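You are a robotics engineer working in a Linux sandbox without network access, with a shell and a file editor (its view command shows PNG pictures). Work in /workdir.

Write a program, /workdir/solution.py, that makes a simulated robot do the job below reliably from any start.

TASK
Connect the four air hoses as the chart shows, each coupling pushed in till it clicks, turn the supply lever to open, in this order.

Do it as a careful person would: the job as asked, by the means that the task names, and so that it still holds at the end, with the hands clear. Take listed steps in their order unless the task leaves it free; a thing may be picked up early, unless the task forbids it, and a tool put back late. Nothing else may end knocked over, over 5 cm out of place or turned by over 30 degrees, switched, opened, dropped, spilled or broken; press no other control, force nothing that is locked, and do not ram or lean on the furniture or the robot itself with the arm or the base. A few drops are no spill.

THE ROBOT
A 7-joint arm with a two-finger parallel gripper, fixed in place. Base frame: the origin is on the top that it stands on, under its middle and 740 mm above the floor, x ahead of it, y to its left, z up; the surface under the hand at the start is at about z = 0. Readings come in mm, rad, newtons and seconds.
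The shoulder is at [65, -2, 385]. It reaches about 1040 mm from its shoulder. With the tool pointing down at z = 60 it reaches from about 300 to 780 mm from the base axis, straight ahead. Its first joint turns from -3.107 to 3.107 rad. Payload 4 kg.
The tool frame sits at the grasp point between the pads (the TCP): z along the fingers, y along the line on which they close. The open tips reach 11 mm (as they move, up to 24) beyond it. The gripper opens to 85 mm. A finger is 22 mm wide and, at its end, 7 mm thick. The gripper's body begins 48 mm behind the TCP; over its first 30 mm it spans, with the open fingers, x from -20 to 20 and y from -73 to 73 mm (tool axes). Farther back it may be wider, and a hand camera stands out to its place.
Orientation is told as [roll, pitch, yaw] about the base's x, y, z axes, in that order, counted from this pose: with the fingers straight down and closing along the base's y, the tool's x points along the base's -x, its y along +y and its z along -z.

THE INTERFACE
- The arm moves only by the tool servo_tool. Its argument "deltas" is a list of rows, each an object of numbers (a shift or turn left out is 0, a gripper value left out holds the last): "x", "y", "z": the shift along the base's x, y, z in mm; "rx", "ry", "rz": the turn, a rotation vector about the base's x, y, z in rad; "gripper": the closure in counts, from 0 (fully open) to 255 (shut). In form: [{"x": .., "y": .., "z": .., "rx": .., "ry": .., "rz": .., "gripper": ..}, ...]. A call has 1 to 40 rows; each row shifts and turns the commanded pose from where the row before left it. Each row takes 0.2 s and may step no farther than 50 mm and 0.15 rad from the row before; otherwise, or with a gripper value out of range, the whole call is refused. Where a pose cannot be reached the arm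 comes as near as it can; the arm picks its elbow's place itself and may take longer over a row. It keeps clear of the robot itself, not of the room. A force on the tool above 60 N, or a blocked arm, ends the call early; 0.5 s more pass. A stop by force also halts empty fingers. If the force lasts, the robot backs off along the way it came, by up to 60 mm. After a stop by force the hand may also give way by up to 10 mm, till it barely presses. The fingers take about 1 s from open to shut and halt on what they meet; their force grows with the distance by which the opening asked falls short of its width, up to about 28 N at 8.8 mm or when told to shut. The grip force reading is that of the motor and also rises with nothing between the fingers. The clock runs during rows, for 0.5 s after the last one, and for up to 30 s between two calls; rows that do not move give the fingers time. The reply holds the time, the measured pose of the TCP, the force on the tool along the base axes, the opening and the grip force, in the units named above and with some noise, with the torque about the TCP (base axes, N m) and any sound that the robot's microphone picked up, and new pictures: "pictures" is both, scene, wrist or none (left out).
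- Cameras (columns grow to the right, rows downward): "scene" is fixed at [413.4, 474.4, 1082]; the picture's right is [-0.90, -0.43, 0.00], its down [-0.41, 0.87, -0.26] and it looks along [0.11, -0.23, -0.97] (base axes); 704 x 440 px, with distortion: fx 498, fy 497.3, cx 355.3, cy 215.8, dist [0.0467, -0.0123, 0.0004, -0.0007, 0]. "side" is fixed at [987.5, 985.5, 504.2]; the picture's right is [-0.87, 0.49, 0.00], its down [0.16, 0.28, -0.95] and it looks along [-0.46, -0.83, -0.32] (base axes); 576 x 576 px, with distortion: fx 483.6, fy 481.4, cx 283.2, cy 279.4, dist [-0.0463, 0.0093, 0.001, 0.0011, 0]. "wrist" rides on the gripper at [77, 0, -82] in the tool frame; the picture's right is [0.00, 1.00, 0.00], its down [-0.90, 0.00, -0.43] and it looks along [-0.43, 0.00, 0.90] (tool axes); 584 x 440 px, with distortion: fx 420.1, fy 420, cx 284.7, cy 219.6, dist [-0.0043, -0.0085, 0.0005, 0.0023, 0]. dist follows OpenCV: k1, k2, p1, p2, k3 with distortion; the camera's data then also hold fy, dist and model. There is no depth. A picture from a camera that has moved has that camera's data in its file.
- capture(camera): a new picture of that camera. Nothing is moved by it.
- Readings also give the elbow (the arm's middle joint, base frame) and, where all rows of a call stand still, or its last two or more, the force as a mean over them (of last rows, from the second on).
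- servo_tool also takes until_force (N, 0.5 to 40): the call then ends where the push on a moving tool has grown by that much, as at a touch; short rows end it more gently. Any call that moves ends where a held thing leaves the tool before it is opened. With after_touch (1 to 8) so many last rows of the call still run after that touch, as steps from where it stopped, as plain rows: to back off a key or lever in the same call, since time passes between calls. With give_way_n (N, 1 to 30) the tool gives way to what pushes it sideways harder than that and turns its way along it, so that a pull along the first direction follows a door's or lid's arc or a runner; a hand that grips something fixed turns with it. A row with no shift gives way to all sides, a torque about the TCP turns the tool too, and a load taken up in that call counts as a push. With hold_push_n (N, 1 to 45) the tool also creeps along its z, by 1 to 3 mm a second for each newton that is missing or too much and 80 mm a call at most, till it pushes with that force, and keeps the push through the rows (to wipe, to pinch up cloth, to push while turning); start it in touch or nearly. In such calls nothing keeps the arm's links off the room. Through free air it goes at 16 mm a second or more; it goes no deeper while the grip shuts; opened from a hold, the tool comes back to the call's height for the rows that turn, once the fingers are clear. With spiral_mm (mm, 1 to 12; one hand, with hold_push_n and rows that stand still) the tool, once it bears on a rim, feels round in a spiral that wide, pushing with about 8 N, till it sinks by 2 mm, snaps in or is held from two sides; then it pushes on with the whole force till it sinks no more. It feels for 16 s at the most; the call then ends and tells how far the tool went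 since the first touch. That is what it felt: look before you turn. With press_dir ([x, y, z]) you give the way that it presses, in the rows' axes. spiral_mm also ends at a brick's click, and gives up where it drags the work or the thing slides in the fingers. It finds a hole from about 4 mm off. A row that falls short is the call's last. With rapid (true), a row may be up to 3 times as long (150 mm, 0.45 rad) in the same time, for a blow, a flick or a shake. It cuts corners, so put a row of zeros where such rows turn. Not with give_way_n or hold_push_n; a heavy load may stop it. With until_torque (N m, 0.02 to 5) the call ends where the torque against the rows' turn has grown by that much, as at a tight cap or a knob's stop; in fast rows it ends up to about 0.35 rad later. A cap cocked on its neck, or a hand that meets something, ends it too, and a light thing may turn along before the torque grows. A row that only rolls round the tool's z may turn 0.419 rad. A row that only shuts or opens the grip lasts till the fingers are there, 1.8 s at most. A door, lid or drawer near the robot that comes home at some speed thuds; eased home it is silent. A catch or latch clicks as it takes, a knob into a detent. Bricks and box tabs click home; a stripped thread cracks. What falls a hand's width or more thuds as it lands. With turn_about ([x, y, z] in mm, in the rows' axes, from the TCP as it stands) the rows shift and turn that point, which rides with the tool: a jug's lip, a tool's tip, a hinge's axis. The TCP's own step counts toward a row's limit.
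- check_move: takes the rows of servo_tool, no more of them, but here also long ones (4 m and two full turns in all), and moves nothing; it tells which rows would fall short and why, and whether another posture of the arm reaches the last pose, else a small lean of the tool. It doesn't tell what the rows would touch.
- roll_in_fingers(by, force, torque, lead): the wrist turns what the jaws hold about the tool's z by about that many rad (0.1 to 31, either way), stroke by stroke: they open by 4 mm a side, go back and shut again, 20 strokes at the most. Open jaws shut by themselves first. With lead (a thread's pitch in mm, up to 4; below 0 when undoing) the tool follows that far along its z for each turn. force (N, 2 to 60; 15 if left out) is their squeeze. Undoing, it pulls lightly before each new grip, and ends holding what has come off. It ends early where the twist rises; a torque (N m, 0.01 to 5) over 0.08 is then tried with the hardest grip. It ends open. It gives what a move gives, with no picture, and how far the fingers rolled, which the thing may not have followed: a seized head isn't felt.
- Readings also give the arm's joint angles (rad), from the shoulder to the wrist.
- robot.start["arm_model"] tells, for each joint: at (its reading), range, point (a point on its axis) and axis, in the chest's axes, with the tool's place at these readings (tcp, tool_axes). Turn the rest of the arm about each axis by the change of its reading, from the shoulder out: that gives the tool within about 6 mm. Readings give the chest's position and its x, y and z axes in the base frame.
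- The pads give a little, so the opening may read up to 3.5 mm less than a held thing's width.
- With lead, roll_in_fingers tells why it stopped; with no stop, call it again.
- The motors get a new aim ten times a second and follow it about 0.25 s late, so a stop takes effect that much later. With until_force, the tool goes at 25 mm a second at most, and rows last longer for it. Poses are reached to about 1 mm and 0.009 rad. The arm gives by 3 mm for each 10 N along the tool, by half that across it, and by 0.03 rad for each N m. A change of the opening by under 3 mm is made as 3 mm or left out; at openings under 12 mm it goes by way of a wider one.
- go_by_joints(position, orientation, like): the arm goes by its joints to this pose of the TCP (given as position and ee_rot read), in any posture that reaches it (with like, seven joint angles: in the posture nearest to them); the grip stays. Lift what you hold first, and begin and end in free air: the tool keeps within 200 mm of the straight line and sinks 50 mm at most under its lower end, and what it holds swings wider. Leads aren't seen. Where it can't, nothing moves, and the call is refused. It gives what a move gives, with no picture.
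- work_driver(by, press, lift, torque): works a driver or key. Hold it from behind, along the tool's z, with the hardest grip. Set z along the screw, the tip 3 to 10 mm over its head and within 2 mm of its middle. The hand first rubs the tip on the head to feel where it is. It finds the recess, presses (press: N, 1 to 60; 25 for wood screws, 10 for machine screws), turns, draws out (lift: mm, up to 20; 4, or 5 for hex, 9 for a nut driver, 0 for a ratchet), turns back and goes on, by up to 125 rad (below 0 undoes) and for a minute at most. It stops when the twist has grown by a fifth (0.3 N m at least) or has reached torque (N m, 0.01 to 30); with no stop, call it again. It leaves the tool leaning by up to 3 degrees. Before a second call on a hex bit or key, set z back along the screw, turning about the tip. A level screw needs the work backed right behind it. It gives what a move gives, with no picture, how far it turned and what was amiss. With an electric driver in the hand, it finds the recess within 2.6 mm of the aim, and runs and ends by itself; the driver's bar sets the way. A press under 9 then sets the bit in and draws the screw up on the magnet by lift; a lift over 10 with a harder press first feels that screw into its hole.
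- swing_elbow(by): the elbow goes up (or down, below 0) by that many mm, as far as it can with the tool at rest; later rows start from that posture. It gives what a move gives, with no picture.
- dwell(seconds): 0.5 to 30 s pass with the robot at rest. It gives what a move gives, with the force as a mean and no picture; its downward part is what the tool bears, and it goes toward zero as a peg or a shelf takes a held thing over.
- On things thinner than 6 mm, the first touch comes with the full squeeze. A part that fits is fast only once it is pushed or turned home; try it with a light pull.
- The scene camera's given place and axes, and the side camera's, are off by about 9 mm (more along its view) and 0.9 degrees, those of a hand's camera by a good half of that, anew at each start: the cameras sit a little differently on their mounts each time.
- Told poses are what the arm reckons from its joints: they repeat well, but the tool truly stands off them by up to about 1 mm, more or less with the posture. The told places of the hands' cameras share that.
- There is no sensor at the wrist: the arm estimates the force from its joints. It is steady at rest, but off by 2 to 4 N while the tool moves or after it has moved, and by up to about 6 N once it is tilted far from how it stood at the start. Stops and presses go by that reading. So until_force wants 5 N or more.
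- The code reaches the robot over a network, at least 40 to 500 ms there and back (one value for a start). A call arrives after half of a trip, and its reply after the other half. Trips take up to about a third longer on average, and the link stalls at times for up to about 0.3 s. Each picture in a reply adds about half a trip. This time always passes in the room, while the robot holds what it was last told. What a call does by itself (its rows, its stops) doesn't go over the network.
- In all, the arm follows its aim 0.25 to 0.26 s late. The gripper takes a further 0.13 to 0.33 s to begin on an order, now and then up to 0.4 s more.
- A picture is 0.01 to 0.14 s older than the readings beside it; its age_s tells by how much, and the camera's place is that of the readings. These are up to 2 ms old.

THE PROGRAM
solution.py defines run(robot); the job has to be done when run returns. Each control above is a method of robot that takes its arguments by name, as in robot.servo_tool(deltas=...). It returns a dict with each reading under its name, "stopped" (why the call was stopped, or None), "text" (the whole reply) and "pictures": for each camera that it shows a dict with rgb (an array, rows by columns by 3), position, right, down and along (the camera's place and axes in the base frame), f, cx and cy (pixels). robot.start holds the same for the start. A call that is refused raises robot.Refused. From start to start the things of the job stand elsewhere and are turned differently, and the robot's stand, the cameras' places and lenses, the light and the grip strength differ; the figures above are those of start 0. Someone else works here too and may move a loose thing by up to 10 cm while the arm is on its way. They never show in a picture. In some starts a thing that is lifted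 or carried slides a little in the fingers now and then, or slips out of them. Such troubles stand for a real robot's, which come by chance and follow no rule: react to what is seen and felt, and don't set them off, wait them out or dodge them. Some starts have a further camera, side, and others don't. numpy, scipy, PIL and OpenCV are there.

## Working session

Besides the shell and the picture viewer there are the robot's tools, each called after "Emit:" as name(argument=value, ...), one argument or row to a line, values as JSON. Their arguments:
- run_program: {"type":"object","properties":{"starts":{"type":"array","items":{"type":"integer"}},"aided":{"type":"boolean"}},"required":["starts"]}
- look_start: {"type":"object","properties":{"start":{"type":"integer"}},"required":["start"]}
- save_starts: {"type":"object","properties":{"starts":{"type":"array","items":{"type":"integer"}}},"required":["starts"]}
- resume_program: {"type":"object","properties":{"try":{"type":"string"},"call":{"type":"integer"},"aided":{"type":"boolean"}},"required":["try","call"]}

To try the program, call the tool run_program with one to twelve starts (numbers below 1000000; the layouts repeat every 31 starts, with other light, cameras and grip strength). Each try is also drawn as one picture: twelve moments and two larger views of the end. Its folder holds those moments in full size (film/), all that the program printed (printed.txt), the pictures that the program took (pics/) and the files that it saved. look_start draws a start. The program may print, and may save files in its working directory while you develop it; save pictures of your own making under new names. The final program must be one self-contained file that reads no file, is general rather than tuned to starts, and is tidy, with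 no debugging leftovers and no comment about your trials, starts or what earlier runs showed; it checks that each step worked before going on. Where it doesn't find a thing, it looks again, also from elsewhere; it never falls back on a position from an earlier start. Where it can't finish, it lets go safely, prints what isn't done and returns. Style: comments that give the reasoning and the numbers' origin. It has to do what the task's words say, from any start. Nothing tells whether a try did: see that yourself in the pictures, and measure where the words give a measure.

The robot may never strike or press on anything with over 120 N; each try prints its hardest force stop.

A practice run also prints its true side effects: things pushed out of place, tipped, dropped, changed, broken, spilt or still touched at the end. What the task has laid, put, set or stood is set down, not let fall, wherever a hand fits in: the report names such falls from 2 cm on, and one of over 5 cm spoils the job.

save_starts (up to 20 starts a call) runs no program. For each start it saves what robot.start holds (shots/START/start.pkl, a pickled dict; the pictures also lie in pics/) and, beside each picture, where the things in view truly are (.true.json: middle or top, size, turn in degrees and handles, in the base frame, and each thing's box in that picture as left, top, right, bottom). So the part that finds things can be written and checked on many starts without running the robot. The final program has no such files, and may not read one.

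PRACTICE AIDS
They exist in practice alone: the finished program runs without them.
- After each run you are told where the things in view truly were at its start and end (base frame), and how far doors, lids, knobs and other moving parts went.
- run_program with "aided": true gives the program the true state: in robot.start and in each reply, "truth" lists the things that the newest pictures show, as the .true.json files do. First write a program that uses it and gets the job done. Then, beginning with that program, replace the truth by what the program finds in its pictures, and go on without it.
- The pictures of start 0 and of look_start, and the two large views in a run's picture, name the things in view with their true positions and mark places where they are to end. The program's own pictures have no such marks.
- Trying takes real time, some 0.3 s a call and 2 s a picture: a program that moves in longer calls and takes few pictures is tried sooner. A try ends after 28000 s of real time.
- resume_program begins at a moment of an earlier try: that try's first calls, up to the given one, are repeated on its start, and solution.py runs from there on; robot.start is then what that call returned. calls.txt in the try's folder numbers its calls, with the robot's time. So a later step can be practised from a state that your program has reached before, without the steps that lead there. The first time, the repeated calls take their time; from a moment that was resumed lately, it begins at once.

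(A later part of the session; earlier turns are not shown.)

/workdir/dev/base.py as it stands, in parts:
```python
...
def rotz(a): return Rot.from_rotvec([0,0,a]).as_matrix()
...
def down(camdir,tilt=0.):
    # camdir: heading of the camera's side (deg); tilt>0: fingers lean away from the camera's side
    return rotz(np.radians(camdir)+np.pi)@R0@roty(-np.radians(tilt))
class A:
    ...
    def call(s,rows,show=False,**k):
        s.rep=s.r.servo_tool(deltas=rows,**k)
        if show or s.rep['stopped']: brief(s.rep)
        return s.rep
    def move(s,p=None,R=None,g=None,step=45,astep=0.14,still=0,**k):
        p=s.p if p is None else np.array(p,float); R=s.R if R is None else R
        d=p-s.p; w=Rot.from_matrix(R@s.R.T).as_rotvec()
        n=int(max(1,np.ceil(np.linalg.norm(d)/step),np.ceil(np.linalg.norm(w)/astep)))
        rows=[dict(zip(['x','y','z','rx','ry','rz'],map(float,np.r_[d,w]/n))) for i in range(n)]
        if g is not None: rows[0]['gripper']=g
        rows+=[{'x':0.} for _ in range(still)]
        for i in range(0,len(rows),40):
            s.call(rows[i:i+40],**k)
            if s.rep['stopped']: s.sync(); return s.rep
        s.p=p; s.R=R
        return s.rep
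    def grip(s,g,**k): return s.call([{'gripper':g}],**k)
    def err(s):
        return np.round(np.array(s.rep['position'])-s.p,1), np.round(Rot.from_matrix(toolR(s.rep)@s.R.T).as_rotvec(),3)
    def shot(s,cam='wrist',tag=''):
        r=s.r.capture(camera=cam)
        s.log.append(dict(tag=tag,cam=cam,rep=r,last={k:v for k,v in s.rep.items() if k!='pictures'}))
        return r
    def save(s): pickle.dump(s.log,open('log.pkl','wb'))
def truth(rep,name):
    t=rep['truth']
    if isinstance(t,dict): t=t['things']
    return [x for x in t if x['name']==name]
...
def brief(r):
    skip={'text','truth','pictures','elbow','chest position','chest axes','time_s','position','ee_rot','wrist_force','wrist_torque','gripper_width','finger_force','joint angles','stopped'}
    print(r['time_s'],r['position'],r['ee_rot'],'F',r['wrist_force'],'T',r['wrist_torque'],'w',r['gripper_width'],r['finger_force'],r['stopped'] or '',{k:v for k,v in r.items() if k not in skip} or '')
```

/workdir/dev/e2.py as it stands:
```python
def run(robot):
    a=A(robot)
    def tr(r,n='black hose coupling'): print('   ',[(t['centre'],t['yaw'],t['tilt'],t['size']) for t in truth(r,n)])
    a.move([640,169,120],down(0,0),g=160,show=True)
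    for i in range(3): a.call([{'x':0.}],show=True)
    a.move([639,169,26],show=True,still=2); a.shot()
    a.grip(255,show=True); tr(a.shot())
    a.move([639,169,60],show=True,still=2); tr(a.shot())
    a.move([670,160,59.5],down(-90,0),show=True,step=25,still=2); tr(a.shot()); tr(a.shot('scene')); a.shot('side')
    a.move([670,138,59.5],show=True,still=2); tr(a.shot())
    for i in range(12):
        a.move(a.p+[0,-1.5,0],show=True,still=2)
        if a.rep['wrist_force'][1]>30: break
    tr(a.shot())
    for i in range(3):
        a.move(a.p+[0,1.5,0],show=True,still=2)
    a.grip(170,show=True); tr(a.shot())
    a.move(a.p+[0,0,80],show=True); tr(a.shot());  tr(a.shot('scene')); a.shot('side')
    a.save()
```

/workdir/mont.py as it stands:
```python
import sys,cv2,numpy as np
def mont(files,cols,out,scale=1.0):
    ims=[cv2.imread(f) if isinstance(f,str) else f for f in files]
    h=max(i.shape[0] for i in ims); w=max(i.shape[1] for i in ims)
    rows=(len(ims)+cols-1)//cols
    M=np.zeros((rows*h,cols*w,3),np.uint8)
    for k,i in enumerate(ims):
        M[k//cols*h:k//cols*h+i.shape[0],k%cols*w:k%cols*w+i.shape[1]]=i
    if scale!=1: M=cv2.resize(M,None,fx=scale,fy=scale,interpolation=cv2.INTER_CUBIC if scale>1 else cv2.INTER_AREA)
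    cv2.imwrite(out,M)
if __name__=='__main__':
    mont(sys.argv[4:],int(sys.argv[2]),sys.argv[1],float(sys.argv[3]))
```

Emit:
run_program(
  starts=[0],
  aided=true,
)

```text
start 0: the program ran to its end; ended at 41 s after 38 calls; force stops 0; side effects: none; picture: runs/004_start0/film.png
truly, at the start (base frame, mm): blue air hose middle [549.0, 205.0, 3.0]; blue hose coupling middle [761.0, 194.0, 7.0], turned -93.0 degrees; blue hose coupling middle [337.0, 220.0, 7.0], turned -93.0 degrees; black air hose middle [428.0, 171.0, 3.0]; black hose coupling middle [640.0, 169.0, 7.0], turned -90.0 degrees; black hose coupling middle [215.0, 168.0, 7.0], turned -90.0 degrees; red air hose middle [511.0, 327.0, 3.0]; red hose coupling middle [724.0, 328.0, 7.0], turned -90.0 degrees; red hose coupling middle [299.0, 330.0, 7.0], turned -90.0 degrees; yellow air hose middle [459.0, 245.0, 3.0]; yellow hose coupling middle [672.0, 237.0, 7.0], turned -92.0 degrees; yellow hose coupling middle [247.0, 250.0, 7.0], turned -92.0 degrees; supply lever middle [421.0, 70.0, 108.0], turned to 0.0 degrees (shut 0.0, open 90.0)
truly, at the end (base frame, mm): blue air hose middle [549.0, 205.0, 3.0]; blue hose coupling middle [761.0, 194.0, 7.0], turned -93.0 degrees; blue hose coupling middle [337.0, 220.0, 7.0], turned -93.0 degrees; black air hose middle [428.0, 171.0, 3.0]; black hose coupling middle [640.0, 169.0, 7.0], turned -90.0 degrees; black hose coupling middle [215.0, 168.0, 7.0], turned -90.0 degrees; red air hose middle [511.0, 327.0, 3.0]; red hose coupling middle [724.0, 328.0, 7.0], turned -90.0 degrees; red hose coupling middle [299.0, 330.0, 7.0], turned -90.0 degrees; yellow air hose middle [459.0, 245.0, 3.0]; yellow hose coupling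 middle [672.0, 237.0, 7.0], turned -92.0 degrees; yellow hose coupling middle [247.0, 250.0, 7.0], turned -92.0 degrees; supply lever middle [421.0, 70.0, 108.0], turned to 0.0 degrees (shut 0.0, open 90.0)
truly, parts that move: supply lever turns from 0 (shut) to 90 (open) degrees: 0 at the start, 0 to 0 on the way, 0 at the end
[-0.29, 0.47, 0.03] w 0.0 22.6  {'mean force': [1.52, 3.31, 0.11], "joints allow a turn about the tool's z of": [6.283, -1.396]}
27.5 [461.9, 240.5, 201.4] [0.0, 0.002, 0.088] F [2.2, 3.4, 0.7] T [-0.29, 0.57, 0.12] w 0.0 22.7  {'mean force': [2.24, 3.28, 0.73], "joints allow a turn about the tool's z of": [6.283, -1.396]}
28.8 [461.6, 238.9, 201.4] [0.0, 0.002, 0.088] F [2.7, 2.6, 0.5] T [-0.13, 0.73, 0.11] w 0.0 23.0  {'mean force': [2.71, 2.61, 0.42], "joints allow a turn about the tool's z of": [6.283, -1.396]}
30.1 [461.7, 236.8, 201.1] [0.0, 0.002, 0.088] F [2.1, 1.1, 1.5] T [0.08, 0.61, 0.18] w 0.0 22.7  {'mean force': [1.99, 1.11, 1.55], "joints allow a turn about the tool's z of": [6.283, -1.396]}
31.4 [462.0, 235.8, 201.4] [0.0, 0.002, 0.088] F [1.4, 1.6, 1.1] T [0.03, 0.52, 0.18] w 0.0 22.9  {'mean force': [1.51, 1.35, 1.22], "joints allow a turn about the tool's z of": [6.283, -1.396]}
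32.6 [461.5, 234.2, 201.0] [0.0, 0.002, 0.088] F [2.6, 1.3, 1.2] T [0.03, 0.73, 0.1] w 0.0 22.9  {'mean force': [2.31, 1.27, 1.28], "joints allow a turn about the tool's z of": [6.283, -1.396]}
    [([640.0, 169.0, 7.0], -90.0, 90, [15.0, 13.0, 45.0]), ([215.0, 168.0, 7.0], -90.0, 90, [15.0, 13.0, 45.0])]
34.2 [462.1, 235.5, 201.0] [0.0, 0.002, 0.088] F [2.4, 0.9, 0.7] T [-0.07, 0.56, 0.05] w 0.0 22.5  {'mean force': [2.22, 0.96, 0.63], "joints allow a turn about the tool's z of": [6.283, -1.396]}
35.5 [461.8, 236.5, 201.1] [0.0, 0.002, 0.088] F [2.4, 0.6, 0.7] T [0.0, 0.46, 0.1] w 0.0 22.5  {'mean force': [2.5, 0.71, 0.79], "joints allow a turn about the tool's z of": [6.283, -1.396]}
36.7 [461.7, 238.8, 201.1] [0.0, 0.002, 0.088] F [2.2, -1.6, 1.9] T [0.4, 0.32, 0.04] w 0.0 22.5  {'mean force': [2.17, -1.56, 1.66], "joints allow a turn about the tool's z of": [6.283, -1.396]}
38.4 [461.7, 238.8, 201.1] [0.0, 0.002, 0.088] F [2.2, -1.7, 1.7] T [0.41, 0.33, 0.04] w 28.1 0.0  {'mean force': [2.11, -1.67, 1.71], "joints allow a turn about the tool's z of": [6.283, -1.396]}
    [([640.0, 169.0, 7.0], -90.0, 90, [15.0, 13.0, 45.0]), ([215.0, 168.0, 7.0], -90.0, 90, [15.0, 13.0, 45.0])]
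40.0 [461.8, 238.9, 281.5] [0.002, 0.0, 0.088] F [1.6, 0.4, 0.5] T [0.25, 0.22, -0.03] w 28.1 0.1  {"joints allow a turn about the tool's z of": [6.283, -1.396]}
    [([640.0, 169.0, 7.0], -90.0, 90, [15.0, 13.0, 45.0]), ([215.0, 168.0, 7.0], -90.0, 90, [15.0, 13.0, 45.0])]
    [([640.0, 169.0, 7.0], -90.0, 90, [15.0, 13.0, 45.0]), ([215.0, 168.0, 7.0], -90.0, 90, [15.0, 13.0, 45.0])]
```

```bash
cd /workdir; head -4 runs/004_start0/printed.txt; python3 - <<'E'
s=open('dev/base.py').read()
s=s.replace("""        n=int(max(1,""","""        dz=w[2]; az=lambda q:np.arctan2(q[1],q[0]-60)
        q7=s.rep['joint angles'][6]+dz-(az(p)-az(s.p))
        if abs(q7)>np.pi and abs(dz)>0.5 and not k.pop('direct',0):
            mid=rotz((dz-np.sign(q7)*2*np.pi)/2)@s.R
            s.move((s.p+p)/2,mid,step=step,astep=astep)
            d=p-s.p; w=Rot.from_matrix(R@s.R.T).as_rotvec()
        n=int(max(1,""")
s=s.replace("""        s.p=p; s.R=R
        return""","""        s.p=p; s.R=R
        e=s.err()
        if np.abs(e[0]).max()>12 or np.abs(e[1]).max()>0.05: print('SHORT',e,s.rep['joint angles']); s.save(); raise SystemExit
        return""")
s=s.replace("'stopped'}","'stopped',\"joints allow a turn about the tool's z of\",'mean force'}")
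open('dev/base.py','w').write(s)
E
cat dev/base.py dev/e2.py > solution.py; python3 -c "
import pickle,numpy as np
for i in (0,1,6,12):
    m=pickle.load(open(f'shots/{i}/start.pkl','rb'))['arm_model']; print(m['point'][:2],m['range'])
"
```

```text
4.0 [431.9, 284.7, 241.0] [0.0, -0.005, 1.663] F [2.5, 0.1, 1.1] T [0.0, 0.4, 0.39] w 32.0 0.1  {'out of reach, approached as far as the arm can': 'row 13 (row 13: joint 6, 7 at its end (1 is at the shoulder); short by 20.0 mm and 0.105 rad)', "joints allow a turn about the tool's z of": [6.283, 0.0]}
4.9 [431.1, 285.3, 241.0] [0.0, -0.003, 1.665] F [2.4, 0.3, 1.0] T [-0.02, 0.37, 0.39] w 32.0 0.1  {'mean force': [2.49, 0.39, 1.06], "joints allow a turn about the tool's z of": [6.283, 0.0]}
5.8 [431.1, 285.3, 240.9] [0.0, -0.003, 1.665] F [2.5, 0.6, 1.1] T [-0.07, 0.39, 0.4] w 32.0 0.2  {'mean force': [2.47, 0.4, 1.03], "joints allow a turn about the tool's z of": [6.283, 0.0]}
6.7 [431.1, 285.3, 240.9] [0.0, -0.003, 1.665] F [2.8, 0.1, 1.2] T [-0.01, 0.42, 0.4] w 32.0 0.0  {'mean force': [2.48, 0.37, 1.05], "joints allow a turn about the tool's z of": [6.283, 0.0]}
[[60.0, 0.0, -128.3], [65.0, -1.9, 0.0]] [[-3.05433, 3.05433], [-2.19911, 2.19911], [-3.05433, 3.05433], [0.03491, 2.53073], [-3.05433, 3.05433], [-2.04204, 2.04204], [-3.05433, 3.05433]]
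[[60.0, 0.0, -128.3], [64.9, -2.3, 0.0]] [[-3.05433, 3.05433], [-2.19911, 2.19911], [-3.05433, 3.05433], [0.03491, 2.53073], [-3.05433, 3.05433], [-2.04204, 2.04204], [-3.05433, 3.05433]]
[[60.0, 0.0, -128.3], [57.4, -4.7, 0.0]] [[-3.05433, 3.05433], [-2.19911, 2.19911], [-3.05433, 3.05433], [0.03491, 2.53073], [-3.05433, 3.05433], [-2.04204, 2.04204], [-3.05433, 3.05433]]
[[60.0, 0.0, -128.3], [64.6, 2.9, 0.0]] [[-3.05433, 3.05433], [-2.19911, 2.19911], [-3.05433, 3.05433], [0.03491, 2.53073], [-3.05433, 3.05433], [-2.04204, 2.04204], [-3.05433, 3.05433]]
```

Emit:
run_program(
  starts=[0],
  aided=true,
)

```text
start 0: the program ran to its end; ended at 46 s after 39 calls; force stops 0; side effects: none; picture: runs/005_start0/film.png
truly, at the start (base frame, mm): blue air hose middle [549.0, 205.0, 3.0]; blue hose coupling middle [761.0, 194.0, 7.0], turned -93.0 degrees; blue hose coupling middle [337.0, 220.0, 7.0], turned -93.0 degrees; black air hose middle [428.0, 171.0, 3.0]; black hose coupling middle [640.0, 169.0, 7.0], turned -90.0 degrees; black hose coupling middle [215.0, 168.0, 7.0], turned -90.0 degrees; red air hose middle [511.0, 327.0, 3.0]; red hose coupling middle [724.0, 328.0, 7.0], turned -90.0 degrees; red hose coupling middle [299.0, 330.0, 7.0], turned -90.0 degrees; yellow air hose middle [459.0, 245.0, 3.0]; yellow hose coupling middle [672.0, 237.0, 7.0], turned -92.0 degrees; yellow hose coupling middle [247.0, 250.0, 7.0], turned -92.0 degrees; supply lever middle [421.0, 70.0, 108.0], turned to 0.0 degrees (shut 0.0, open 90.0)
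truly, at the end (base frame, mm): blue air hose middle [549.0, 206.0, 3.0]; blue hose coupling middle [761.0, 194.0, 7.0], turned -93.0 degrees; blue hose coupling middle [337.0, 220.0, 7.0], turned -93.0 degrees; black air hose middle [520.0, 211.0, 14.0]; black hose coupling middle [669.0, 125.0, 39.0], turned -174.0 degrees; black hose coupling middle [317.0, 186.0, 7.0], turned -77.0 degrees; red air hose middle [511.0, 327.0, 3.0]; red hose coupling middle [724.0, 328.0, 7.0], turned -90.0 degrees; red hose coupling middle [299.0, 330.0, 7.0], turned -90.0 degrees; yellow air hose middle [459.0, 245.0, 3.0]; yellow hose coupling middle [672.0, 237.0, 7.0], turned -92.0 degrees; yellow hose coupling middle [247.0, 250.0, 7.0], turned -92.0 degrees; supply lever middle [421.0, 70.0, 108.0], turned to 0.0 degrees (shut 0.0, open 90.0); piping chart middle [827.0, -14.0, 133.0], turned -165.0 degrees
truly, parts that move: supply lever turns from 0 (shut) to 90 (open) degrees: 0 at the start, 0 to 0 on the way, 0 at the end
 90, [15.0, 13.0, 45.0]), ([314.0, 185.0, 7.0], -77.0, 90, [15.0, 13.0, 45.0])]
21.1 [670.2, 137.2, 60.4] [-0.002, 0.002, 1.573] F [2.1, 0.7, 0.9] T [0.11, 0.43, -0.01] w 14.7 27.7  
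    [([670.0, 136.0, 41.0], -179.0, 90, [15.0, 13.0, 45.0]), ([315.0, 186.0, 7.0], -76.0, 90, [15.0, 13.0, 45.0])]
22.7 [670.7, 136.0, 60.2] [-0.002, 0.002, 1.573] F [2.4, 1.2, 0.6] T [0.04, 0.55, -0.03] w 14.7 27.6  
24.0 [670.1, 134.3, 60.3] [-0.002, 0.002, 1.573] F [2.1, 0.9, -0.1] T [0.11, 0.45, 0.09] w 14.7 27.6  
25.3 [670.2, 132.2, 60.1] [-0.002, 0.002, 1.573] F [0.8, 1.6, -1.3] T [0.04, 0.22, 0.11] w 14.7 28.3  
26.5 [670.2, 131.7, 59.5] [0.001, -0.002, 1.571] F [0.5, 2.2, -0.9] T [0.27, 0.62, -0.07] w 14.7 27.3  
27.8 [670.0, 131.7, 59.6] [0.001, -0.002, 1.572] F [0.5, 4.8, 0.2] T [-0.06, 0.52, 0.11] w 14.7 28.1  
29.1 [669.8, 130.5, 59.4] [0.0, -0.002, 1.572] F [1.1, 5.2, 0.5] T [-0.05, 0.57, 0.1] w 14.7 27.5  
30.4 [669.9, 130.0, 59.6] [0.0, -0.004, 1.574] F [0.4, 5.7, 0.7] T [0.07, 0.53, 0.04] w 14.7 28.2  
31.7 [669.9, 129.5, 59.6] [0.002, -0.005, 1.574] F [-0.4, 6.7, 0.9] T [0.11, 0.51, 0.04] w 14.7 27.9  
33.0 [669.7, 129.2, 59.5] [-0.002, -0.007, 1.576] F [1.3, 7.1, -0.6] T [0.15, 0.53, 0.06] w 14.7 28.4  
34.2 [669.7, 126.4, 59.7] [0.0, -0.005, 1.575] F [1.5, 6.9, -1.2] T [0.03, 0.75, -0.01] w 14.7 28.2  
35.5 [669.6, 126.2, 59.7] [0.0, -0.008, 1.576] F [1.9, 7.9, -1.7] T [0.11, 0.7, -0.03] w 14.7 28.2  
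36.8 [669.6, 125.9, 59.8] [0.0, -0.008, 1.576] F [1.3, 8.7, -1.6] T [0.14, 0.71, -0.04] w 14.7 27.7  
    [([670.0, 125.0, 40.0], 179.0, 89, [15.0, 13.0, 45.0]), ([317.0, 186.0, 7.0], -76.0, 90, [15.0, 13.0, 45.0])]
38.3 [669.6, 126.0, 59.7] [-0.002, -0.007, 1.576] F [2.7, 7.3, -2.2] T [0.11, 0.68, -0.01] w 14.7 27.9  
39.6 [669.6, 126.0, 59.7] [0.0, -0.005, 1.574] F [1.8, 6.1, -1.7] T [0.06, 0.7, -0.03] w 14.7 27.8  
40.9 [669.7, 126.0, 59.6] [0.002, -0.003, 1.572] F [0.9, 4.6, -1.1] T [0.03, 0.72, -0.05] w 14.7 27.8  
42.8 [669.7, 126.0, 59.6] [0.002, -0.003, 1.572] F [2.3, 1.3, -0.5] T [-0.16, 0.5, 0.03] w 28.3 0.0  
    [([669.0, 125.0, 39.0], -174.0, 92, [15.0, 13.0, 45.0]), ([317.0, 186.0, 7.0], -77.0, 90, [15.0, 13.0, 45.0])]
44.9 [670.4, 123.8, 139.3] [0.002, -0.003, 1.572] F [2.4, 1.7, 1.4] T [-0.07, 0.47, 0.19] w 28.3 0.1  
    [([669.0, 125.0, 39.0], -174.0, 92, [15.0, 13.0, 45.0]), ([317.0, 186.0, 7.0], -77.0, 90, [15.0, 13.0, 45.0])]
    [([669.0, 125.0, 39.0], -174.0, 92, [15.0, 13.0, 45.0]), ([317.0, 186.0, 7.0], -77.0, 90, [15.0, 13.0, 45.0])]
```

```bash
cd /workdir; head -14 runs/005_start0/printed.txt; cat runs/005_start0/calls.txt | tr '\n' ';'; cat > dev/lm.py <<'E'
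import sys,pickle,os
sys.path.insert(0,'/workdir')
from mont import mont
log=pickle.load(open(sys.argv[1]+'/log.pkl','rb'))
idx=[int(i) for i in sys.argv[3:]] or range(len(log))
mont([log[i]['rep']['pictures'][log[i]['cam']]['rgb'][-440:,:,::-1] for i in idx],int(sys.argv[2]),'/workdir/v/a.png')
E
python3 dev/lm.py runs/005_start0 3 1 3 6 7 10 11
```

```text
6.8 [639.6, 168.9, 120.7] [-0.002, -0.003, -3.138] F [0.6, -0.8, -0.5] T [0.09, 0.34, 0.43] w 31.5 0.1  
8.5 [640.5, 168.4, 119.5] [-0.002, 0.0, 3.14] F [2.2, 0.6, 1.8] T [-0.14, 0.57, 0.33] w 31.5 0.1  
9.4 [640.4, 168.8, 119.8] [-0.002, 0.0, 3.14] F [2.3, 1.0, 1.7] T [-0.18, 0.58, 0.34] w 31.5 0.1  
10.3 [640.4, 168.7, 119.7] [-0.002, 0.0, 3.14] F [2.2, 0.8, 1.6] T [-0.16, 0.57, 0.33] w 31.5 0.0  
12.0 [639.2, 168.7, 25.7] [0.0, 0.0, 3.14] F [1.8, 0.0, 1.9] T [0.02, 0.32, 0.2] w 31.5 0.1  
13.7 [639.2, 168.6, 25.9] [-0.002, 0.0, 3.14] F [1.7, -0.2, 1.9] T [0.02, 0.31, 0.2] w 14.7 27.8  
    [([640.0, 168.0, 7.0], -90.0, 90, [15.0, 13.0, 45.0]), ([215.0, 168.0, 7.0], -90.0, 90, [15.0, 13.0, 45.0])]
15.3 [639.3, 168.8, 60.2] [-0.002, 0.0, 3.14] F [1.7, 0.8, 0.5] T [0.17, 0.57, 0.09] w 14.7 27.7  
    [([640.0, 169.0, 41.0], -90.0, 90, [15.0, 13.0, 45.0]), ([218.0, 169.0, 7.0], -91.0, 90, [15.0, 13.0, 45.0])]
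19.0 [670.1, 159.0, 59.8] [-0.002, 0.004, 1.573] F [1.1, 0.8, 0.5] T [-0.02, 0.29, 0.24] w 15.2 28.1  
    [([671.0, 158.0, 40.0], -179.0, 90, [15.0, 13.0, 45.0]), ([314.0, 185.0, 7.0], -77.0, 90, [15.0, 13.0, 45.0])]
    [([671.0, 158.0, 41.0], -179.0, 90, [15.0, 13.0, 45.0]), ([314.0, 185.0, 7.0], -77.0, 90, [15.0, 13.0, 45.0])]
21.1 [670.2, 137.2, 60.4] [-0.002, 0.002, 1.573] F [2.1, 0.7, 0.9] T [0.11, 0.43, -0.01] w 14.7 27.7  
    [([670.0, 136.0, 41.0], -179.0, 90, [15.0, 13.0, 45.0]), ([315.0, 186.0, 7.0], -76.0, 90, [15.0, 13.0, 45.0])]
1 3.8 s servo_tool;2 6.8 s servo_tool;3 8.5 s servo_tool;4 9.4 s servo_tool;5 10.3 s servo_tool;6 12.0 s servo_tool;7 12.2 s capture;8 13.7 s servo_tool;9 13.9 s capture;10 15.3 s servo_tool;11 15.5 s capture;12 19.0 s servo_tool;13 19.2 s capture;14 19.5 s capture;15 19.8 s capture;16 21.1 s servo_tool;17 21.3 s capture;18 22.7 s servo_tool;19 24.0 s servo_tool;20 25.3 s servo_tool;21 26.5 s servo_tool;22 27.8 s servo_tool;23 29.1 s servo_tool;24 30.4 s servo_tool;25 31.7 s servo_tool;26 33.0 s servo_tool;27 34.2 s servo_tool;28 35.5 s servo_tool;29 36.8 s servo_tool;30 37.0 s capture;31 38.3 s servo_tool;32 39.6 s servo_tool;33 40.9 s servo_tool;34 42.8 s servo_tool;35 42.9 s capture;36 44.9 s servo_tool;37 45.0 s capture;38 45.3 s capture;39 45.6 s capture;
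```

View /workdir/v/a.png

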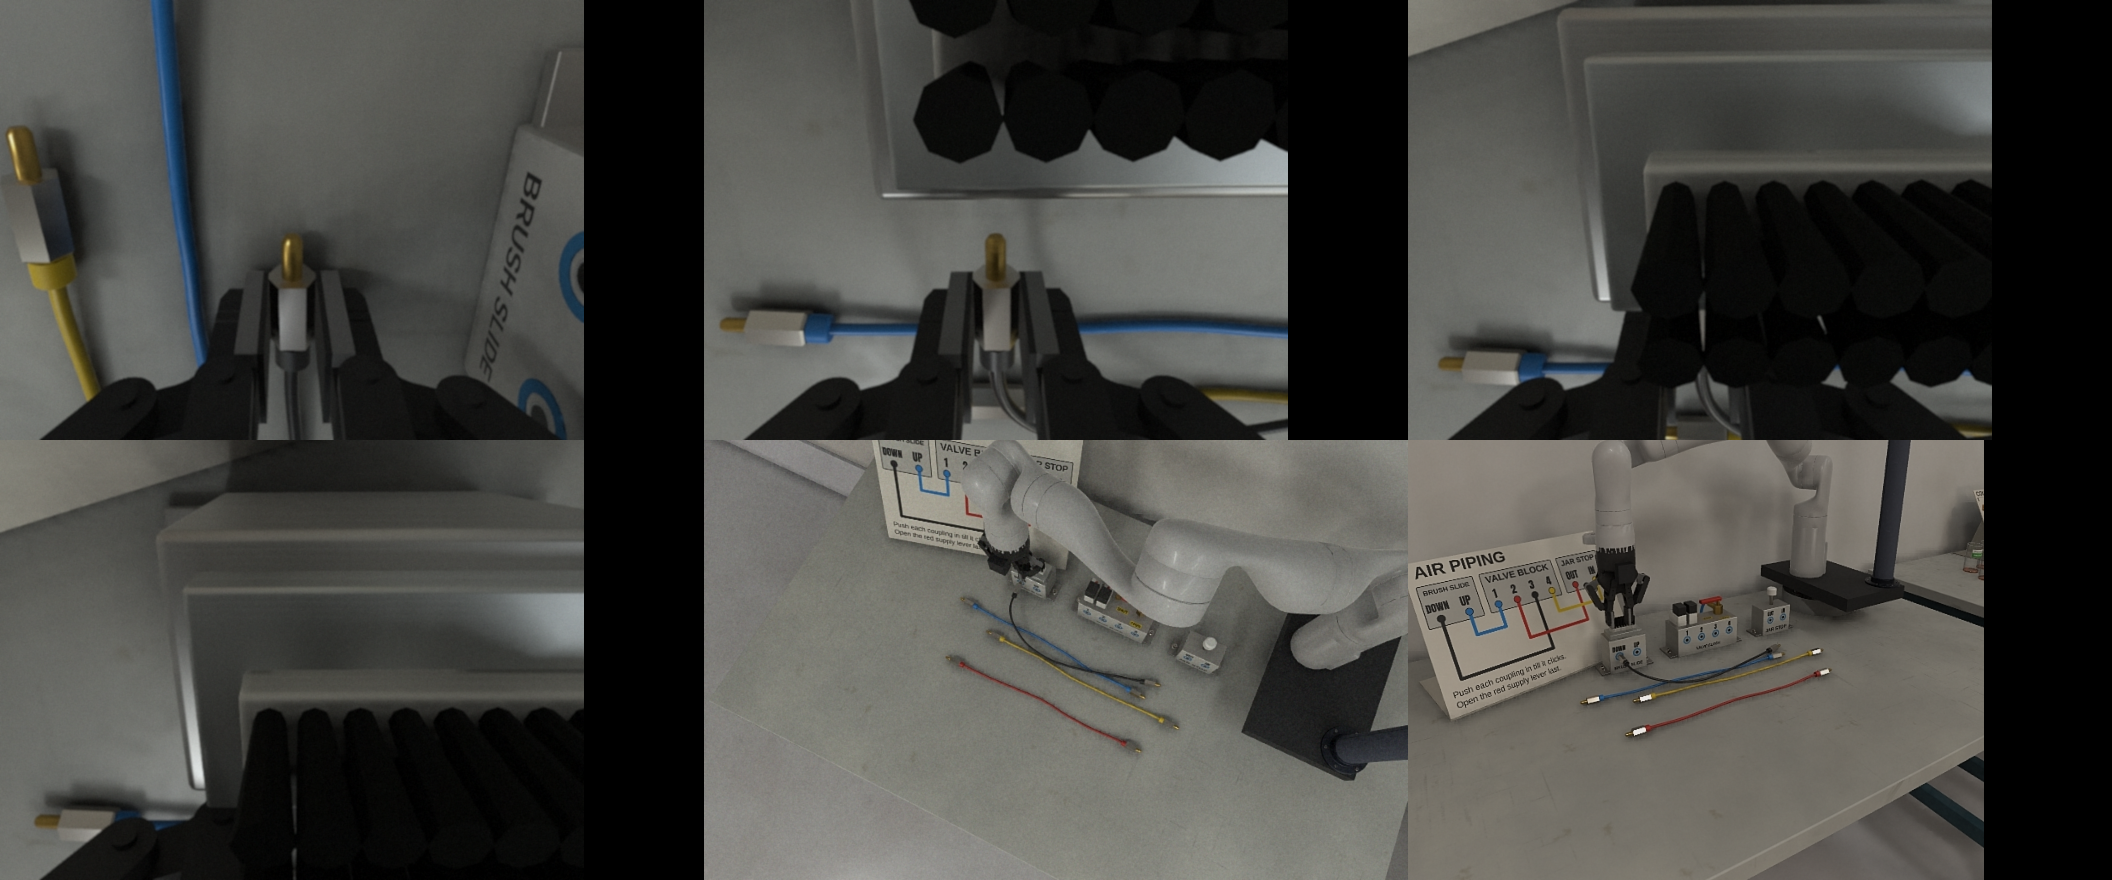

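```bash
cd /workdir; cat > dev/e3.py <<'E'
def run(robot):
    a=A(robot)
    def tr(r,n='black hose coupling'): print('   ',[(t['centre'],t['yaw'],t['tilt']) for t in truth(r,n)])
    a.move([635,169,25.5],down(0,0),show=True,still=2)
    a.grip(255,show=True)
    a.move([635,169,60])
    a.move([670,160,59],down(-90,0),step=25)
    a.move([672.5,140,60.5],show=True,still=2); tr(a.shot())
    a.call([{'x':0.}]*5,show=True,hold_push_n=25,spiral_mm=6,press_dir=[0,-1,0]); tr(a.shot())
    a.call([{'x':0.}]*5,show=True)
    a.call([{'x':0.}]*10,show=True,hold_push_n=35,press_dir=[0,-1,0]); tr(a.shot())
    for i in range(8):
        a.call([{'y':2.5},{'x':0},{'x':0}],show=True)
    tr(a.shot())
    a.save()
E
cat dev/base.py dev/e3.py > solution.py
```

```text
(no output)
```

Emit:
resume_program(
  try="005_start0",
  call=5,
  aided=true,
)

```text
start 0: the program ran to its end; ended at 42 s after 20 calls; force stops 0; side effects: hose black a is still touched; picture: runs/006_start0/film.png
truly, at the start (base frame, mm): blue air hose middle [549.0, 205.0, 3.0]; blue hose coupling middle [761.0, 194.0, 7.0], turned -93.0 degrees; blue hose coupling middle [337.0, 220.0, 7.0], turned -93.0 degrees; black air hose middle [428.0, 171.0, 3.0]; black hose coupling middle [640.0, 169.0, 7.0], turned -90.0 degrees; black hose coupling middle [215.0, 168.0, 7.0], turned -90.0 degrees; red air hose middle [511.0, 327.0, 3.0]; red hose coupling middle [724.0, 328.0, 7.0], turned -90.0 degrees; red hose coupling middle [299.0, 330.0, 7.0], turned -90.0 degrees; yellow air hose middle [459.0, 245.0, 3.0]; yellow hose coupling middle [672.0, 237.0, 7.0], turned -92.0 degrees; yellow hose coupling middle [247.0, 250.0, 7.0], turned -92.0 degrees; supply lever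 middle [421.0, 70.0, 108.0], turned to 0.0 degrees (shut 0.0, open 90.0)
truly, at the end (base frame, mm): blue air hose middle [549.0, 206.0, 3.0]; blue hose coupling middle [761.0, 194.0, 7.0], turned -93.0 degrees; blue hose coupling middle [337.0, 220.0, 7.0], turned -93.0 degrees; black air hose middle [520.0, 210.0, 19.0]; black hose coupling middle [669.0, 125.0, 42.0], turned 174.0 degrees; black hose coupling middle [317.0, 186.0, 7.0], turned -77.0 degrees; red air hose middle [511.0, 327.0, 3.0]; red hose coupling middle [724.0, 328.0, 7.0], turned -90.0 degrees; red hose coupling middle [299.0, 330.0, 7.0], turned -90.0 degrees; yellow air hose middle [459.0, 245.0, 3.0]; yellow hose coupling middle [672.0, 237.0, 7.0], turned -92.0 degrees; yellow hose coupling middle [247.0, 250.0, 7.0], turned -92.0 degrees; supply lever middle [421.0, 70.0, 108.0], turned to 0.0 degrees (shut 0.0, open 90.0); piping chart middle [827.0, -14.0, 133.0], turned -165.0 degrees
truly, parts that move: supply lever turns from 0 (shut) to 90 (open) degrees: 0 at the start, 0 to 0 on the way, 0 at the end
12.0 [634.7, 168.7, 25.9] [0.0, -0.002, 3.14] F [3.0, 0.6, 1.6] T [0.04, 0.43, 0.22] w 31.5 0.1  
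13.4 [634.7, 168.7, 25.9] [0.0, -0.002, 3.14] F [2.6, -0.1, 1.5] T [0.08, 0.41, 0.2] w 14.7 27.2  
18.7 [672.1, 138.9, 60.5] [0.003, -0.002, 1.571] F [0.7, 1.1, -0.1] T [0.08, 0.3, 0.21] w 14.7 28.0  
    [([672.0, 133.0, 41.0], -180.0, 90), ([316.0, 186.0, 7.0], -77.0, 90)]
26.1 [669.0, 126.0, 60.7] [-0.009, -0.113, 1.598] F [1.1, 1.0, 0.6] T [0.1, 0.41, 0.34] w 14.7 27.5 stopped in row 5: it sank and bears again, or is held from two sides; the commanded pose is now the measured one {'the tool went since the first touch': [-2.8, -11.7, 0.3], 'stopped in row 5': 'it sank and bears again, or is held from two sides; the commanded pose is now the measured one'}
    [([669.0, 124.0, 41.0], 175.0, 86), ([317.0, 186.0, 7.0], -77.0, 90)]
28.0 [668.9, 126.1, 60.7] [-0.009, -0.112, 1.6] F [1.4, -0.1, 0.5] T [0.06, 0.42, 0.37] w 14.7 28.0  
30.7 [668.7, 126.3, 61.0] [-0.009, -0.126, 1.613] F [4.1, 35.6, -2.0] T [-0.88, 0.75, -0.21] w 14.7 28.1  
    [([669.0, 124.0, 41.0], 175.0, 86), ([317.0, 186.0, 7.0], -77.0, 90)]
32.4 [668.7, 126.4, 61.1] [-0.011, -0.131, 1.613] F [3.9, 32.7, -3.7] T [-0.22, 0.29, 0.22] w 14.7 27.5  
33.6 [668.7, 126.4, 61.1] [-0.009, -0.133, 1.611] F [3.8, 30.4, -2.2] T [-0.21, 0.64, 0.3] w 14.7 27.6  
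34.9 [668.6, 126.4, 61.1] [-0.009, -0.133, 1.611] F [3.3, 27.4, -2.9] T [0.08, 0.34, 0.39] w 14.7 27.9  
36.2 [668.6, 126.4, 61.1] [-0.009, -0.134, 1.611] F [3.3, 24.8, -2.0] T [-0.29, 0.33, 0.12] w 14.7 27.9  
37.5 [668.7, 126.4, 61.1] [-0.009, -0.134, 1.611] F [3.1, 22.5, -1.6] T [-0.28, 0.52, 0.16] w 14.7 28.2  
38.7 [668.7, 126.4, 61.1] [-0.009, -0.134, 1.611] F [2.9, 19.3, -1.6] T [0.14, 0.47, 0.49] w 14.7 27.7  
40.0 [668.7, 126.4, 61.1] [-0.009, -0.134, 1.609] F [3.2, 16.3, -1.5] T [0.11, 0.44, 0.47] w 14.7 27.7  
41.3 [668.7, 126.4, 61.1] [-0.009, -0.134, 1.609] F [2.6, 13.8, -1.0] T [0.15, 0.46, 0.47] w 14.7 27.7  
    [([669.0, 125.0, 42.0], 174.0, 85), ([317.0, 186.0, 7.0], -77.0, 90)]
```

```bash
cd /workdir; cat $(ls -d runs/* | tail -1)/printed.txt | head -12
```

```text
12.0 [634.7, 168.7, 25.9] [0.0, -0.002, 3.14] F [3.0, 0.6, 1.6] T [0.04, 0.43, 0.22] w 31.5 0.1  
13.4 [634.7, 168.7, 25.9] [0.0, -0.002, 3.14] F [2.6, -0.1, 1.5] T [0.08, 0.41, 0.2] w 14.7 27.2  
18.7 [672.1, 138.9, 60.5] [0.003, -0.002, 1.571] F [0.7, 1.1, -0.1] T [0.08, 0.3, 0.21] w 14.7 28.0  
    [([672.0, 133.0, 41.0], -180.0, 90), ([316.0, 186.0, 7.0], -77.0, 90)]
26.1 [669.0, 126.0, 60.7] [-0.009, -0.113, 1.598] F [1.1, 1.0, 0.6] T [0.1, 0.41, 0.34] w 14.7 27.5 stopped in row 5: it sank and bears again, or is held from two sides; the commanded pose is now the measured one {'the tool went since the first touch': [-2.8, -11.7, 0.3], 'stopped in row 5': 'it sank and bears again, or is held from two sides; the commanded pose is now the measured one'}
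    [([669.0, 124.0, 41.0], 175.0, 86), ([317.0, 186.0, 7.0], -77.0, 90)]
28.0 [668.9, 126.1, 60.7] [-0.009, -0.112, 1.6] F [1.4, -0.1, 0.5] T [0.06, 0.42, 0.37] w 14.7 28.0  
30.7 [668.7, 126.3, 61.0] [-0.009, -0.126, 1.613] F [4.1, 35.6, -2.0] T [-0.88, 0.75, -0.21] w 14.7 28.1  
    [([669.0, 124.0, 41.0], 175.0, 86), ([317.0, 186.0, 7.0], -77.0, 90)]
32.4 [668.7, 126.4, 61.1] [-0.011, -0.131, 1.613] F [3.9, 32.7, -3.7] T [-0.22, 0.29, 0.22] w 14.7 27.5  
33.6 [668.7, 126.4, 61.1] [-0.009, -0.133, 1.611] F [3.8, 30.4, -2.2] T [-0.21, 0.64, 0.3] w 14.7 27.6  
34.9 [668.6, 126.4, 61.1] [-0.009, -0.133, 1.611] F [3.3, 27.4, -2.9] T [0.08, 0.34, 0.39] w 14.7 27.9  
```

```bash
cd /workdir; cat runs/006_start0/calls.txt | tr '\n' ';'; python3 -c "
import pickle
for l in pickle.load(open('runs/006_start0/log.pkl','rb'))[1:3]: print(l['last']['text'], l['rep']['text'])
"; cat > dev/e4.py <<'E'
def run(robot):
    a=A(robot)
    def tr(r,n='black hose coupling'): print('   ',[(t['centre'],t['yaw'],t['tilt']) for t in truth(r,n)])
    a.grip(170,show=True)
    a.move(a.p+[0,10,60],down(-90,0))
    a.move([640,135,110],down(0,0),g=0,still=3); tr(a.shot())
    a.move([690,150,100],down(45,0),still=3); tr(a.shot())
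    a.move([650,145,80],down(60,30),still=3); tr(a.shot())
    a.save()
E
cat dev/base.py dev/e4.py > solution.py
```

```text
1 3.8 s servo_tool;2 6.8 s servo_tool;3 8.5 s servo_tool;4 9.4 s servo_tool;5 10.3 s servo_tool;6 12.0 s servo_tool;7 13.4 s servo_tool;8 14.3 s servo_tool;9 17.4 s servo_tool;10 18.7 s servo_tool;11 18.8 s capture;12 26.1 s servo_tool;13 26.2 s capture;14 28.0 s servo_tool;15 30.7 s servo_tool;16 30.9 s capture;17 32.4 s servo_tool;18 33.6 s servo_tool;19 34.9 s servo_tool;20 36.2 s servo_tool;21 37.5 s servo_tool;22 38.7 s servo_tool;23 40.0 s servo_tool;24 41.3 s servo_tool;25 41.5 s capture;time_s: 26.1
position: [669.0, 126.0, 60.7]
ee_rot: [-0.009, -0.113, 1.598]
wrist_force: [1.1, 1.0, 0.6]
mean force: [1.99, 10.73, 0.71]
wrist_torque: [0.1, 0.41, 0.34]
gripper_width: 14.7
finger_force: 27.5
joint angles: [0.504, 1.222, 0.803, 1.197, -1.004, 1.107, -1.119]
elbow: [410.9, 184.9, 524.1]
joints allow a turn about the tool's z of: [1.92, -5.236]
the tool went since the first touch: [-2.8, -11.7, 0.3]
chest position: [0.1, -0.1, 384.9]
chest axes: [[1.0, -0.0001, 0.0], [0.0001, 1.0, 0.0], [0.0, 0.0, 1.0]]
stopped in row 5: it sank and bears again, or is held from two sides; the commanded pose is now the measured one taken
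time_s: 30.7
position: [668.7, 126.3, 61.0]
ee_rot: [-0.009, -0.126, 1.613]
wrist_force: [4.1, 35.6, -2.0]
mean force: [4.01, 26.02, -2.36]
wrist_torque: [-0.88, 0.75, -0.21]
gripper_width: 14.7
finger_force: 28.1
joint angles: [0.494, 1.216, 0.789, 1.201, -1.002, 1.103, -1.1]
elbow: [412.1, 181.0, 527.1]
joints allow a turn about the tool's z of: [2.094, -5.236]
chest position: [0.1, -0.1, 384.9]
chest axes: [[1.0, 0.0, -0.0001], [0.0, 1.0, -0.0001], [0.0001, 0.0001, 1.0]] taken
```

Emit:
resume_program(
  try="006_start0",
  call=13,
  aided=true,
)

```text
start 0: the program ran to its end; ended at 33 s after 3 calls; force stops 0; side effects: none; picture: runs/007_start0/film.png
truly, at the start (base frame, mm): blue air hose middle [549.0, 205.0, 3.0]; blue hose coupling middle [761.0, 194.0, 7.0], turned -93.0 degrees; blue hose coupling middle [337.0, 220.0, 7.0], turned -93.0 degrees; black air hose middle [428.0, 171.0, 3.0]; black hose coupling middle [640.0, 169.0, 7.0], turned -90.0 degrees; black hose coupling middle [215.0, 168.0, 7.0], turned -90.0 degrees; red air hose middle [511.0, 327.0, 3.0]; red hose coupling middle [724.0, 328.0, 7.0], turned -90.0 degrees; red hose coupling middle [299.0, 330.0, 7.0], turned -90.0 degrees; yellow air hose middle [459.0, 245.0, 3.0]; yellow hose coupling middle [672.0, 237.0, 7.0], turned -92.0 degrees; yellow hose coupling middle [247.0, 250.0, 7.0], turned -92.0 degrees; supply lever middle [421.0, 70.0, 108.0], turned to 0.0 degrees (shut 0.0, open 90.0)
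truly, at the end (base frame, mm): blue air hose middle [549.0, 206.0, 3.0]; blue hose coupling middle [761.0, 194.0, 7.0], turned -93.0 degrees; blue hose coupling middle [337.0, 220.0, 7.0], turned -93.0 degrees; black air hose middle [520.0, 210.0, 15.0]; black hose coupling middle [669.0, 125.0, 39.0], turned -174.0 degrees; black hose coupling middle [317.0, 186.0, 7.0], turned -77.0 degrees; red air hose middle [511.0, 327.0, 3.0]; red hose coupling middle [724.0, 328.0, 7.0], turned -90.0 degrees; red hose coupling middle [299.0, 330.0, 7.0], turned -90.0 degrees; yellow air hose middle [459.0, 245.0, 3.0]; yellow hose coupling middle [672.0, 237.0, 7.0], turned -92.0 degrees; yellow hose coupling middle [247.0, 250.0, 7.0], turned -92.0 degrees; supply lever middle [421.0, 70.0, 108.0], turned to 0.0 degrees (shut 0.0, open 90.0); piping chart middle [827.0, -14.0, 133.0], turned -165.0 degrees
truly, parts that move: supply lever turns from 0 (shut) to 90 (open) degrees: 0 at the start, 0 to 0 on the way, 0 at the end
27.8 [669.0, 126.5, 60.7] [-0.009, -0.112, 1.6] F [0.6, 1.0, 0.4] T [0.15, 0.32, 0.33] w 28.3 0.1  
SHORT (array([-22.5,   7.2,   2.1]), array([-0.015,  0.049, -0.036])) [0.559, 1.042, 0.628, 1.302, -0.621, 1.047, 0.129]
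```

```bash
cd /workdir; python3 dev/lm.py $(ls -d runs/* | tail -1) 3
```

```text
Traceback (most recent call last):
  File "/workdir/dev/lm.py", line 6, in <module>
    mont([log[i]['rep']['pictures'][log[i]['cam']]['rgb'][-440:,:,::-1] for i in idx],int(sys.argv[2]),'/workdir/v/a.png')
    ~~~~^^^^^^^^^^^^^^^^^^^^^^^^^^^^^^^^^^^^^^^^^^^^^^^^^^^^^^^^^^^^^^^^^^^^^^^^^^^^^^^^^^^^^^^^^^^^^^^^^^^^^^^^^^^^^^^^^^
  File "/workdir/mont.py", line 4, in mont
    h=max(i.shape[0] for i in ims); w=max(i.shape[1] for i in ims)
ValueError: max() iterable argument is empty
```

View /workdir/v/a.png

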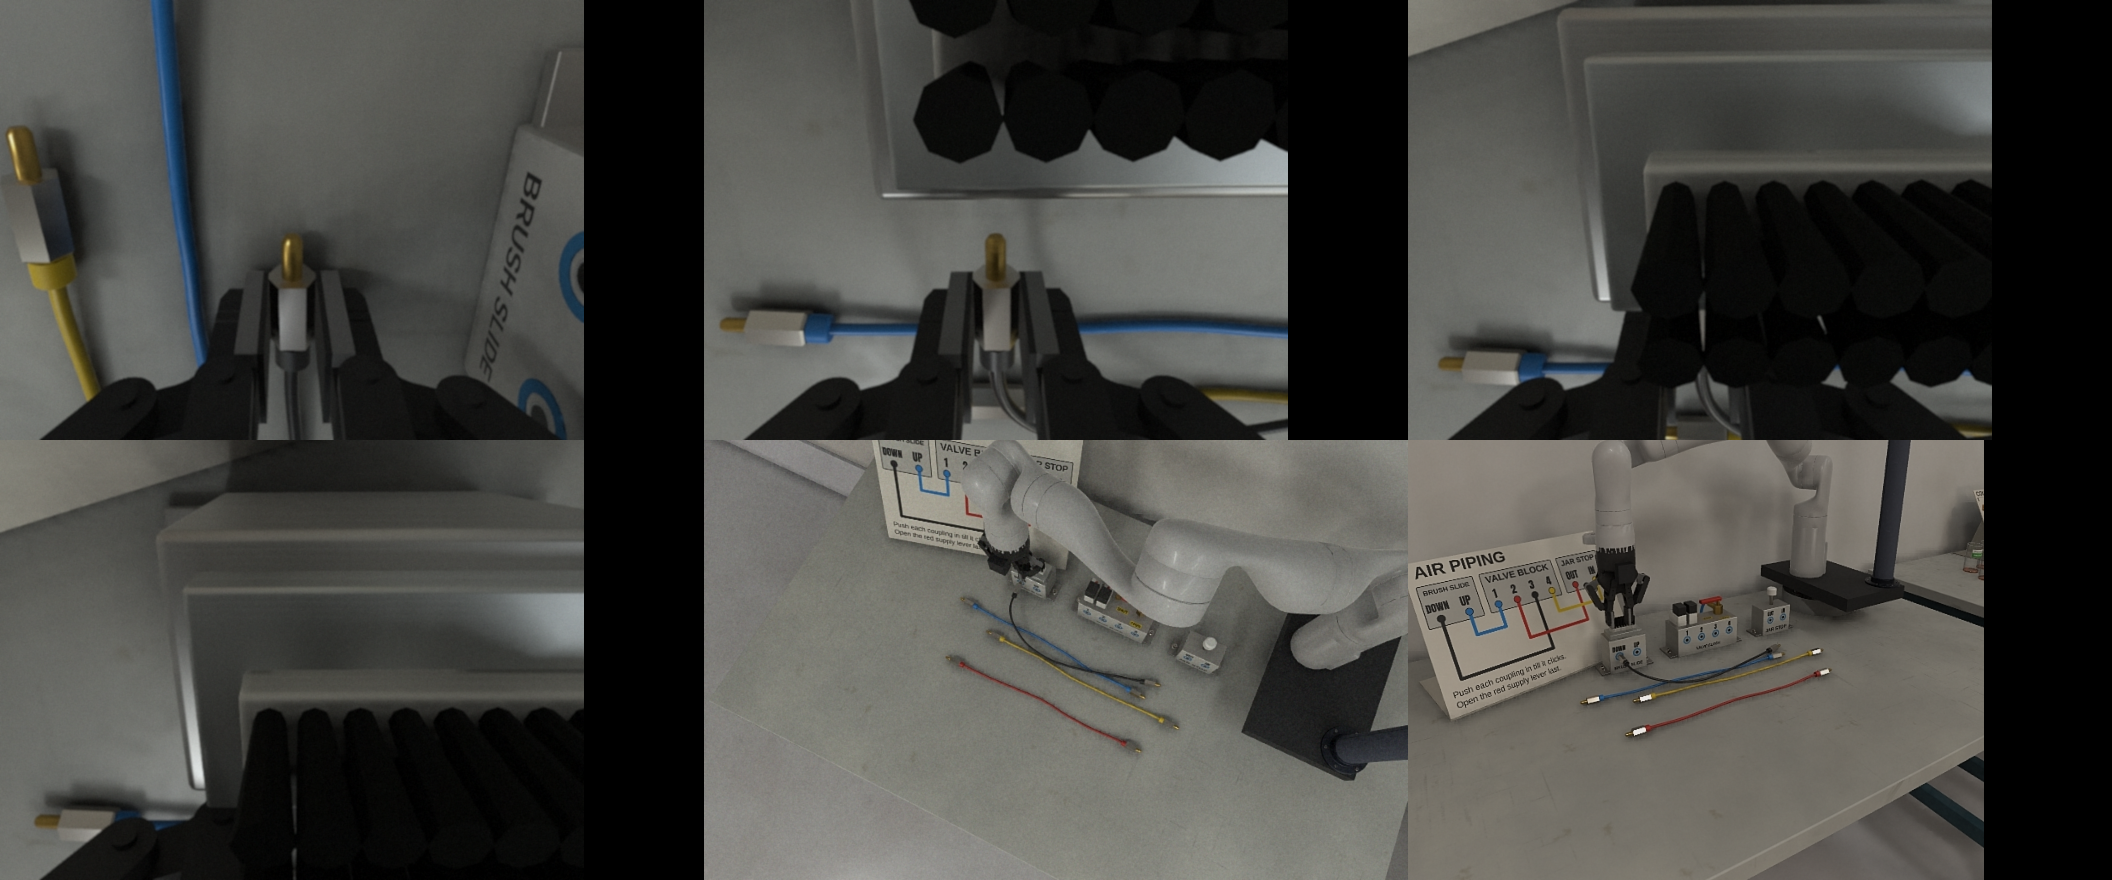

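```bash
cd /workdir; cat > dev/e5.py <<'E'
def pose(c,psi,th,side,ca=-10,cz=-5.3):
    ax=np.array([np.cos(np.radians(psi)),np.sin(np.radians(psi)),0]); up=np.array([0,0,1.]); t=np.radians(th)
    R=down(psi,-th) if side>0 else down(psi+180,th)
    corner=np.array(c)+ca*ax+cz*up
    return corner+11*(np.cos(t)*ax+np.sin(t)*up)-24*R[:,2],R
def run(robot):
    a=A(robot)
    def tr(r,n='black hose coupling'): print('   ',[(t['centre'],t['yaw'],t['tilt']) for t in truth(r,n)])
    th=30
    p,R=pose([638.5,169,6.5],0,th,1)
    a.move(p+[0,0,40],R); a.move(p,show=True,still=2)
    a.grip(255,show=True)
    a.move(p+[0,0,35])
    a.move(*pose([670,150,40],-90,th,1),step=25)
    a.move(*pose([670,138,40],-90,th,1),show=True,still=2); tr(a.shot())
    for i in range(16):
        a.call([{'y':-2.5},{'x':0},{'x':0}],show=True)
        if a.rep['wrist_force'][1]>25: break
    tr(a.shot())
    for j in range(i+1):
        a.call([{'y':2.5},{'x':0},{'x':0}],show=True)
        if a.rep['wrist_force'][1]<-8: break
    tr(a.shot())
    a.save()
E
cat dev/base.py dev/e5.py > solution.py
```

```text
(no output)
```

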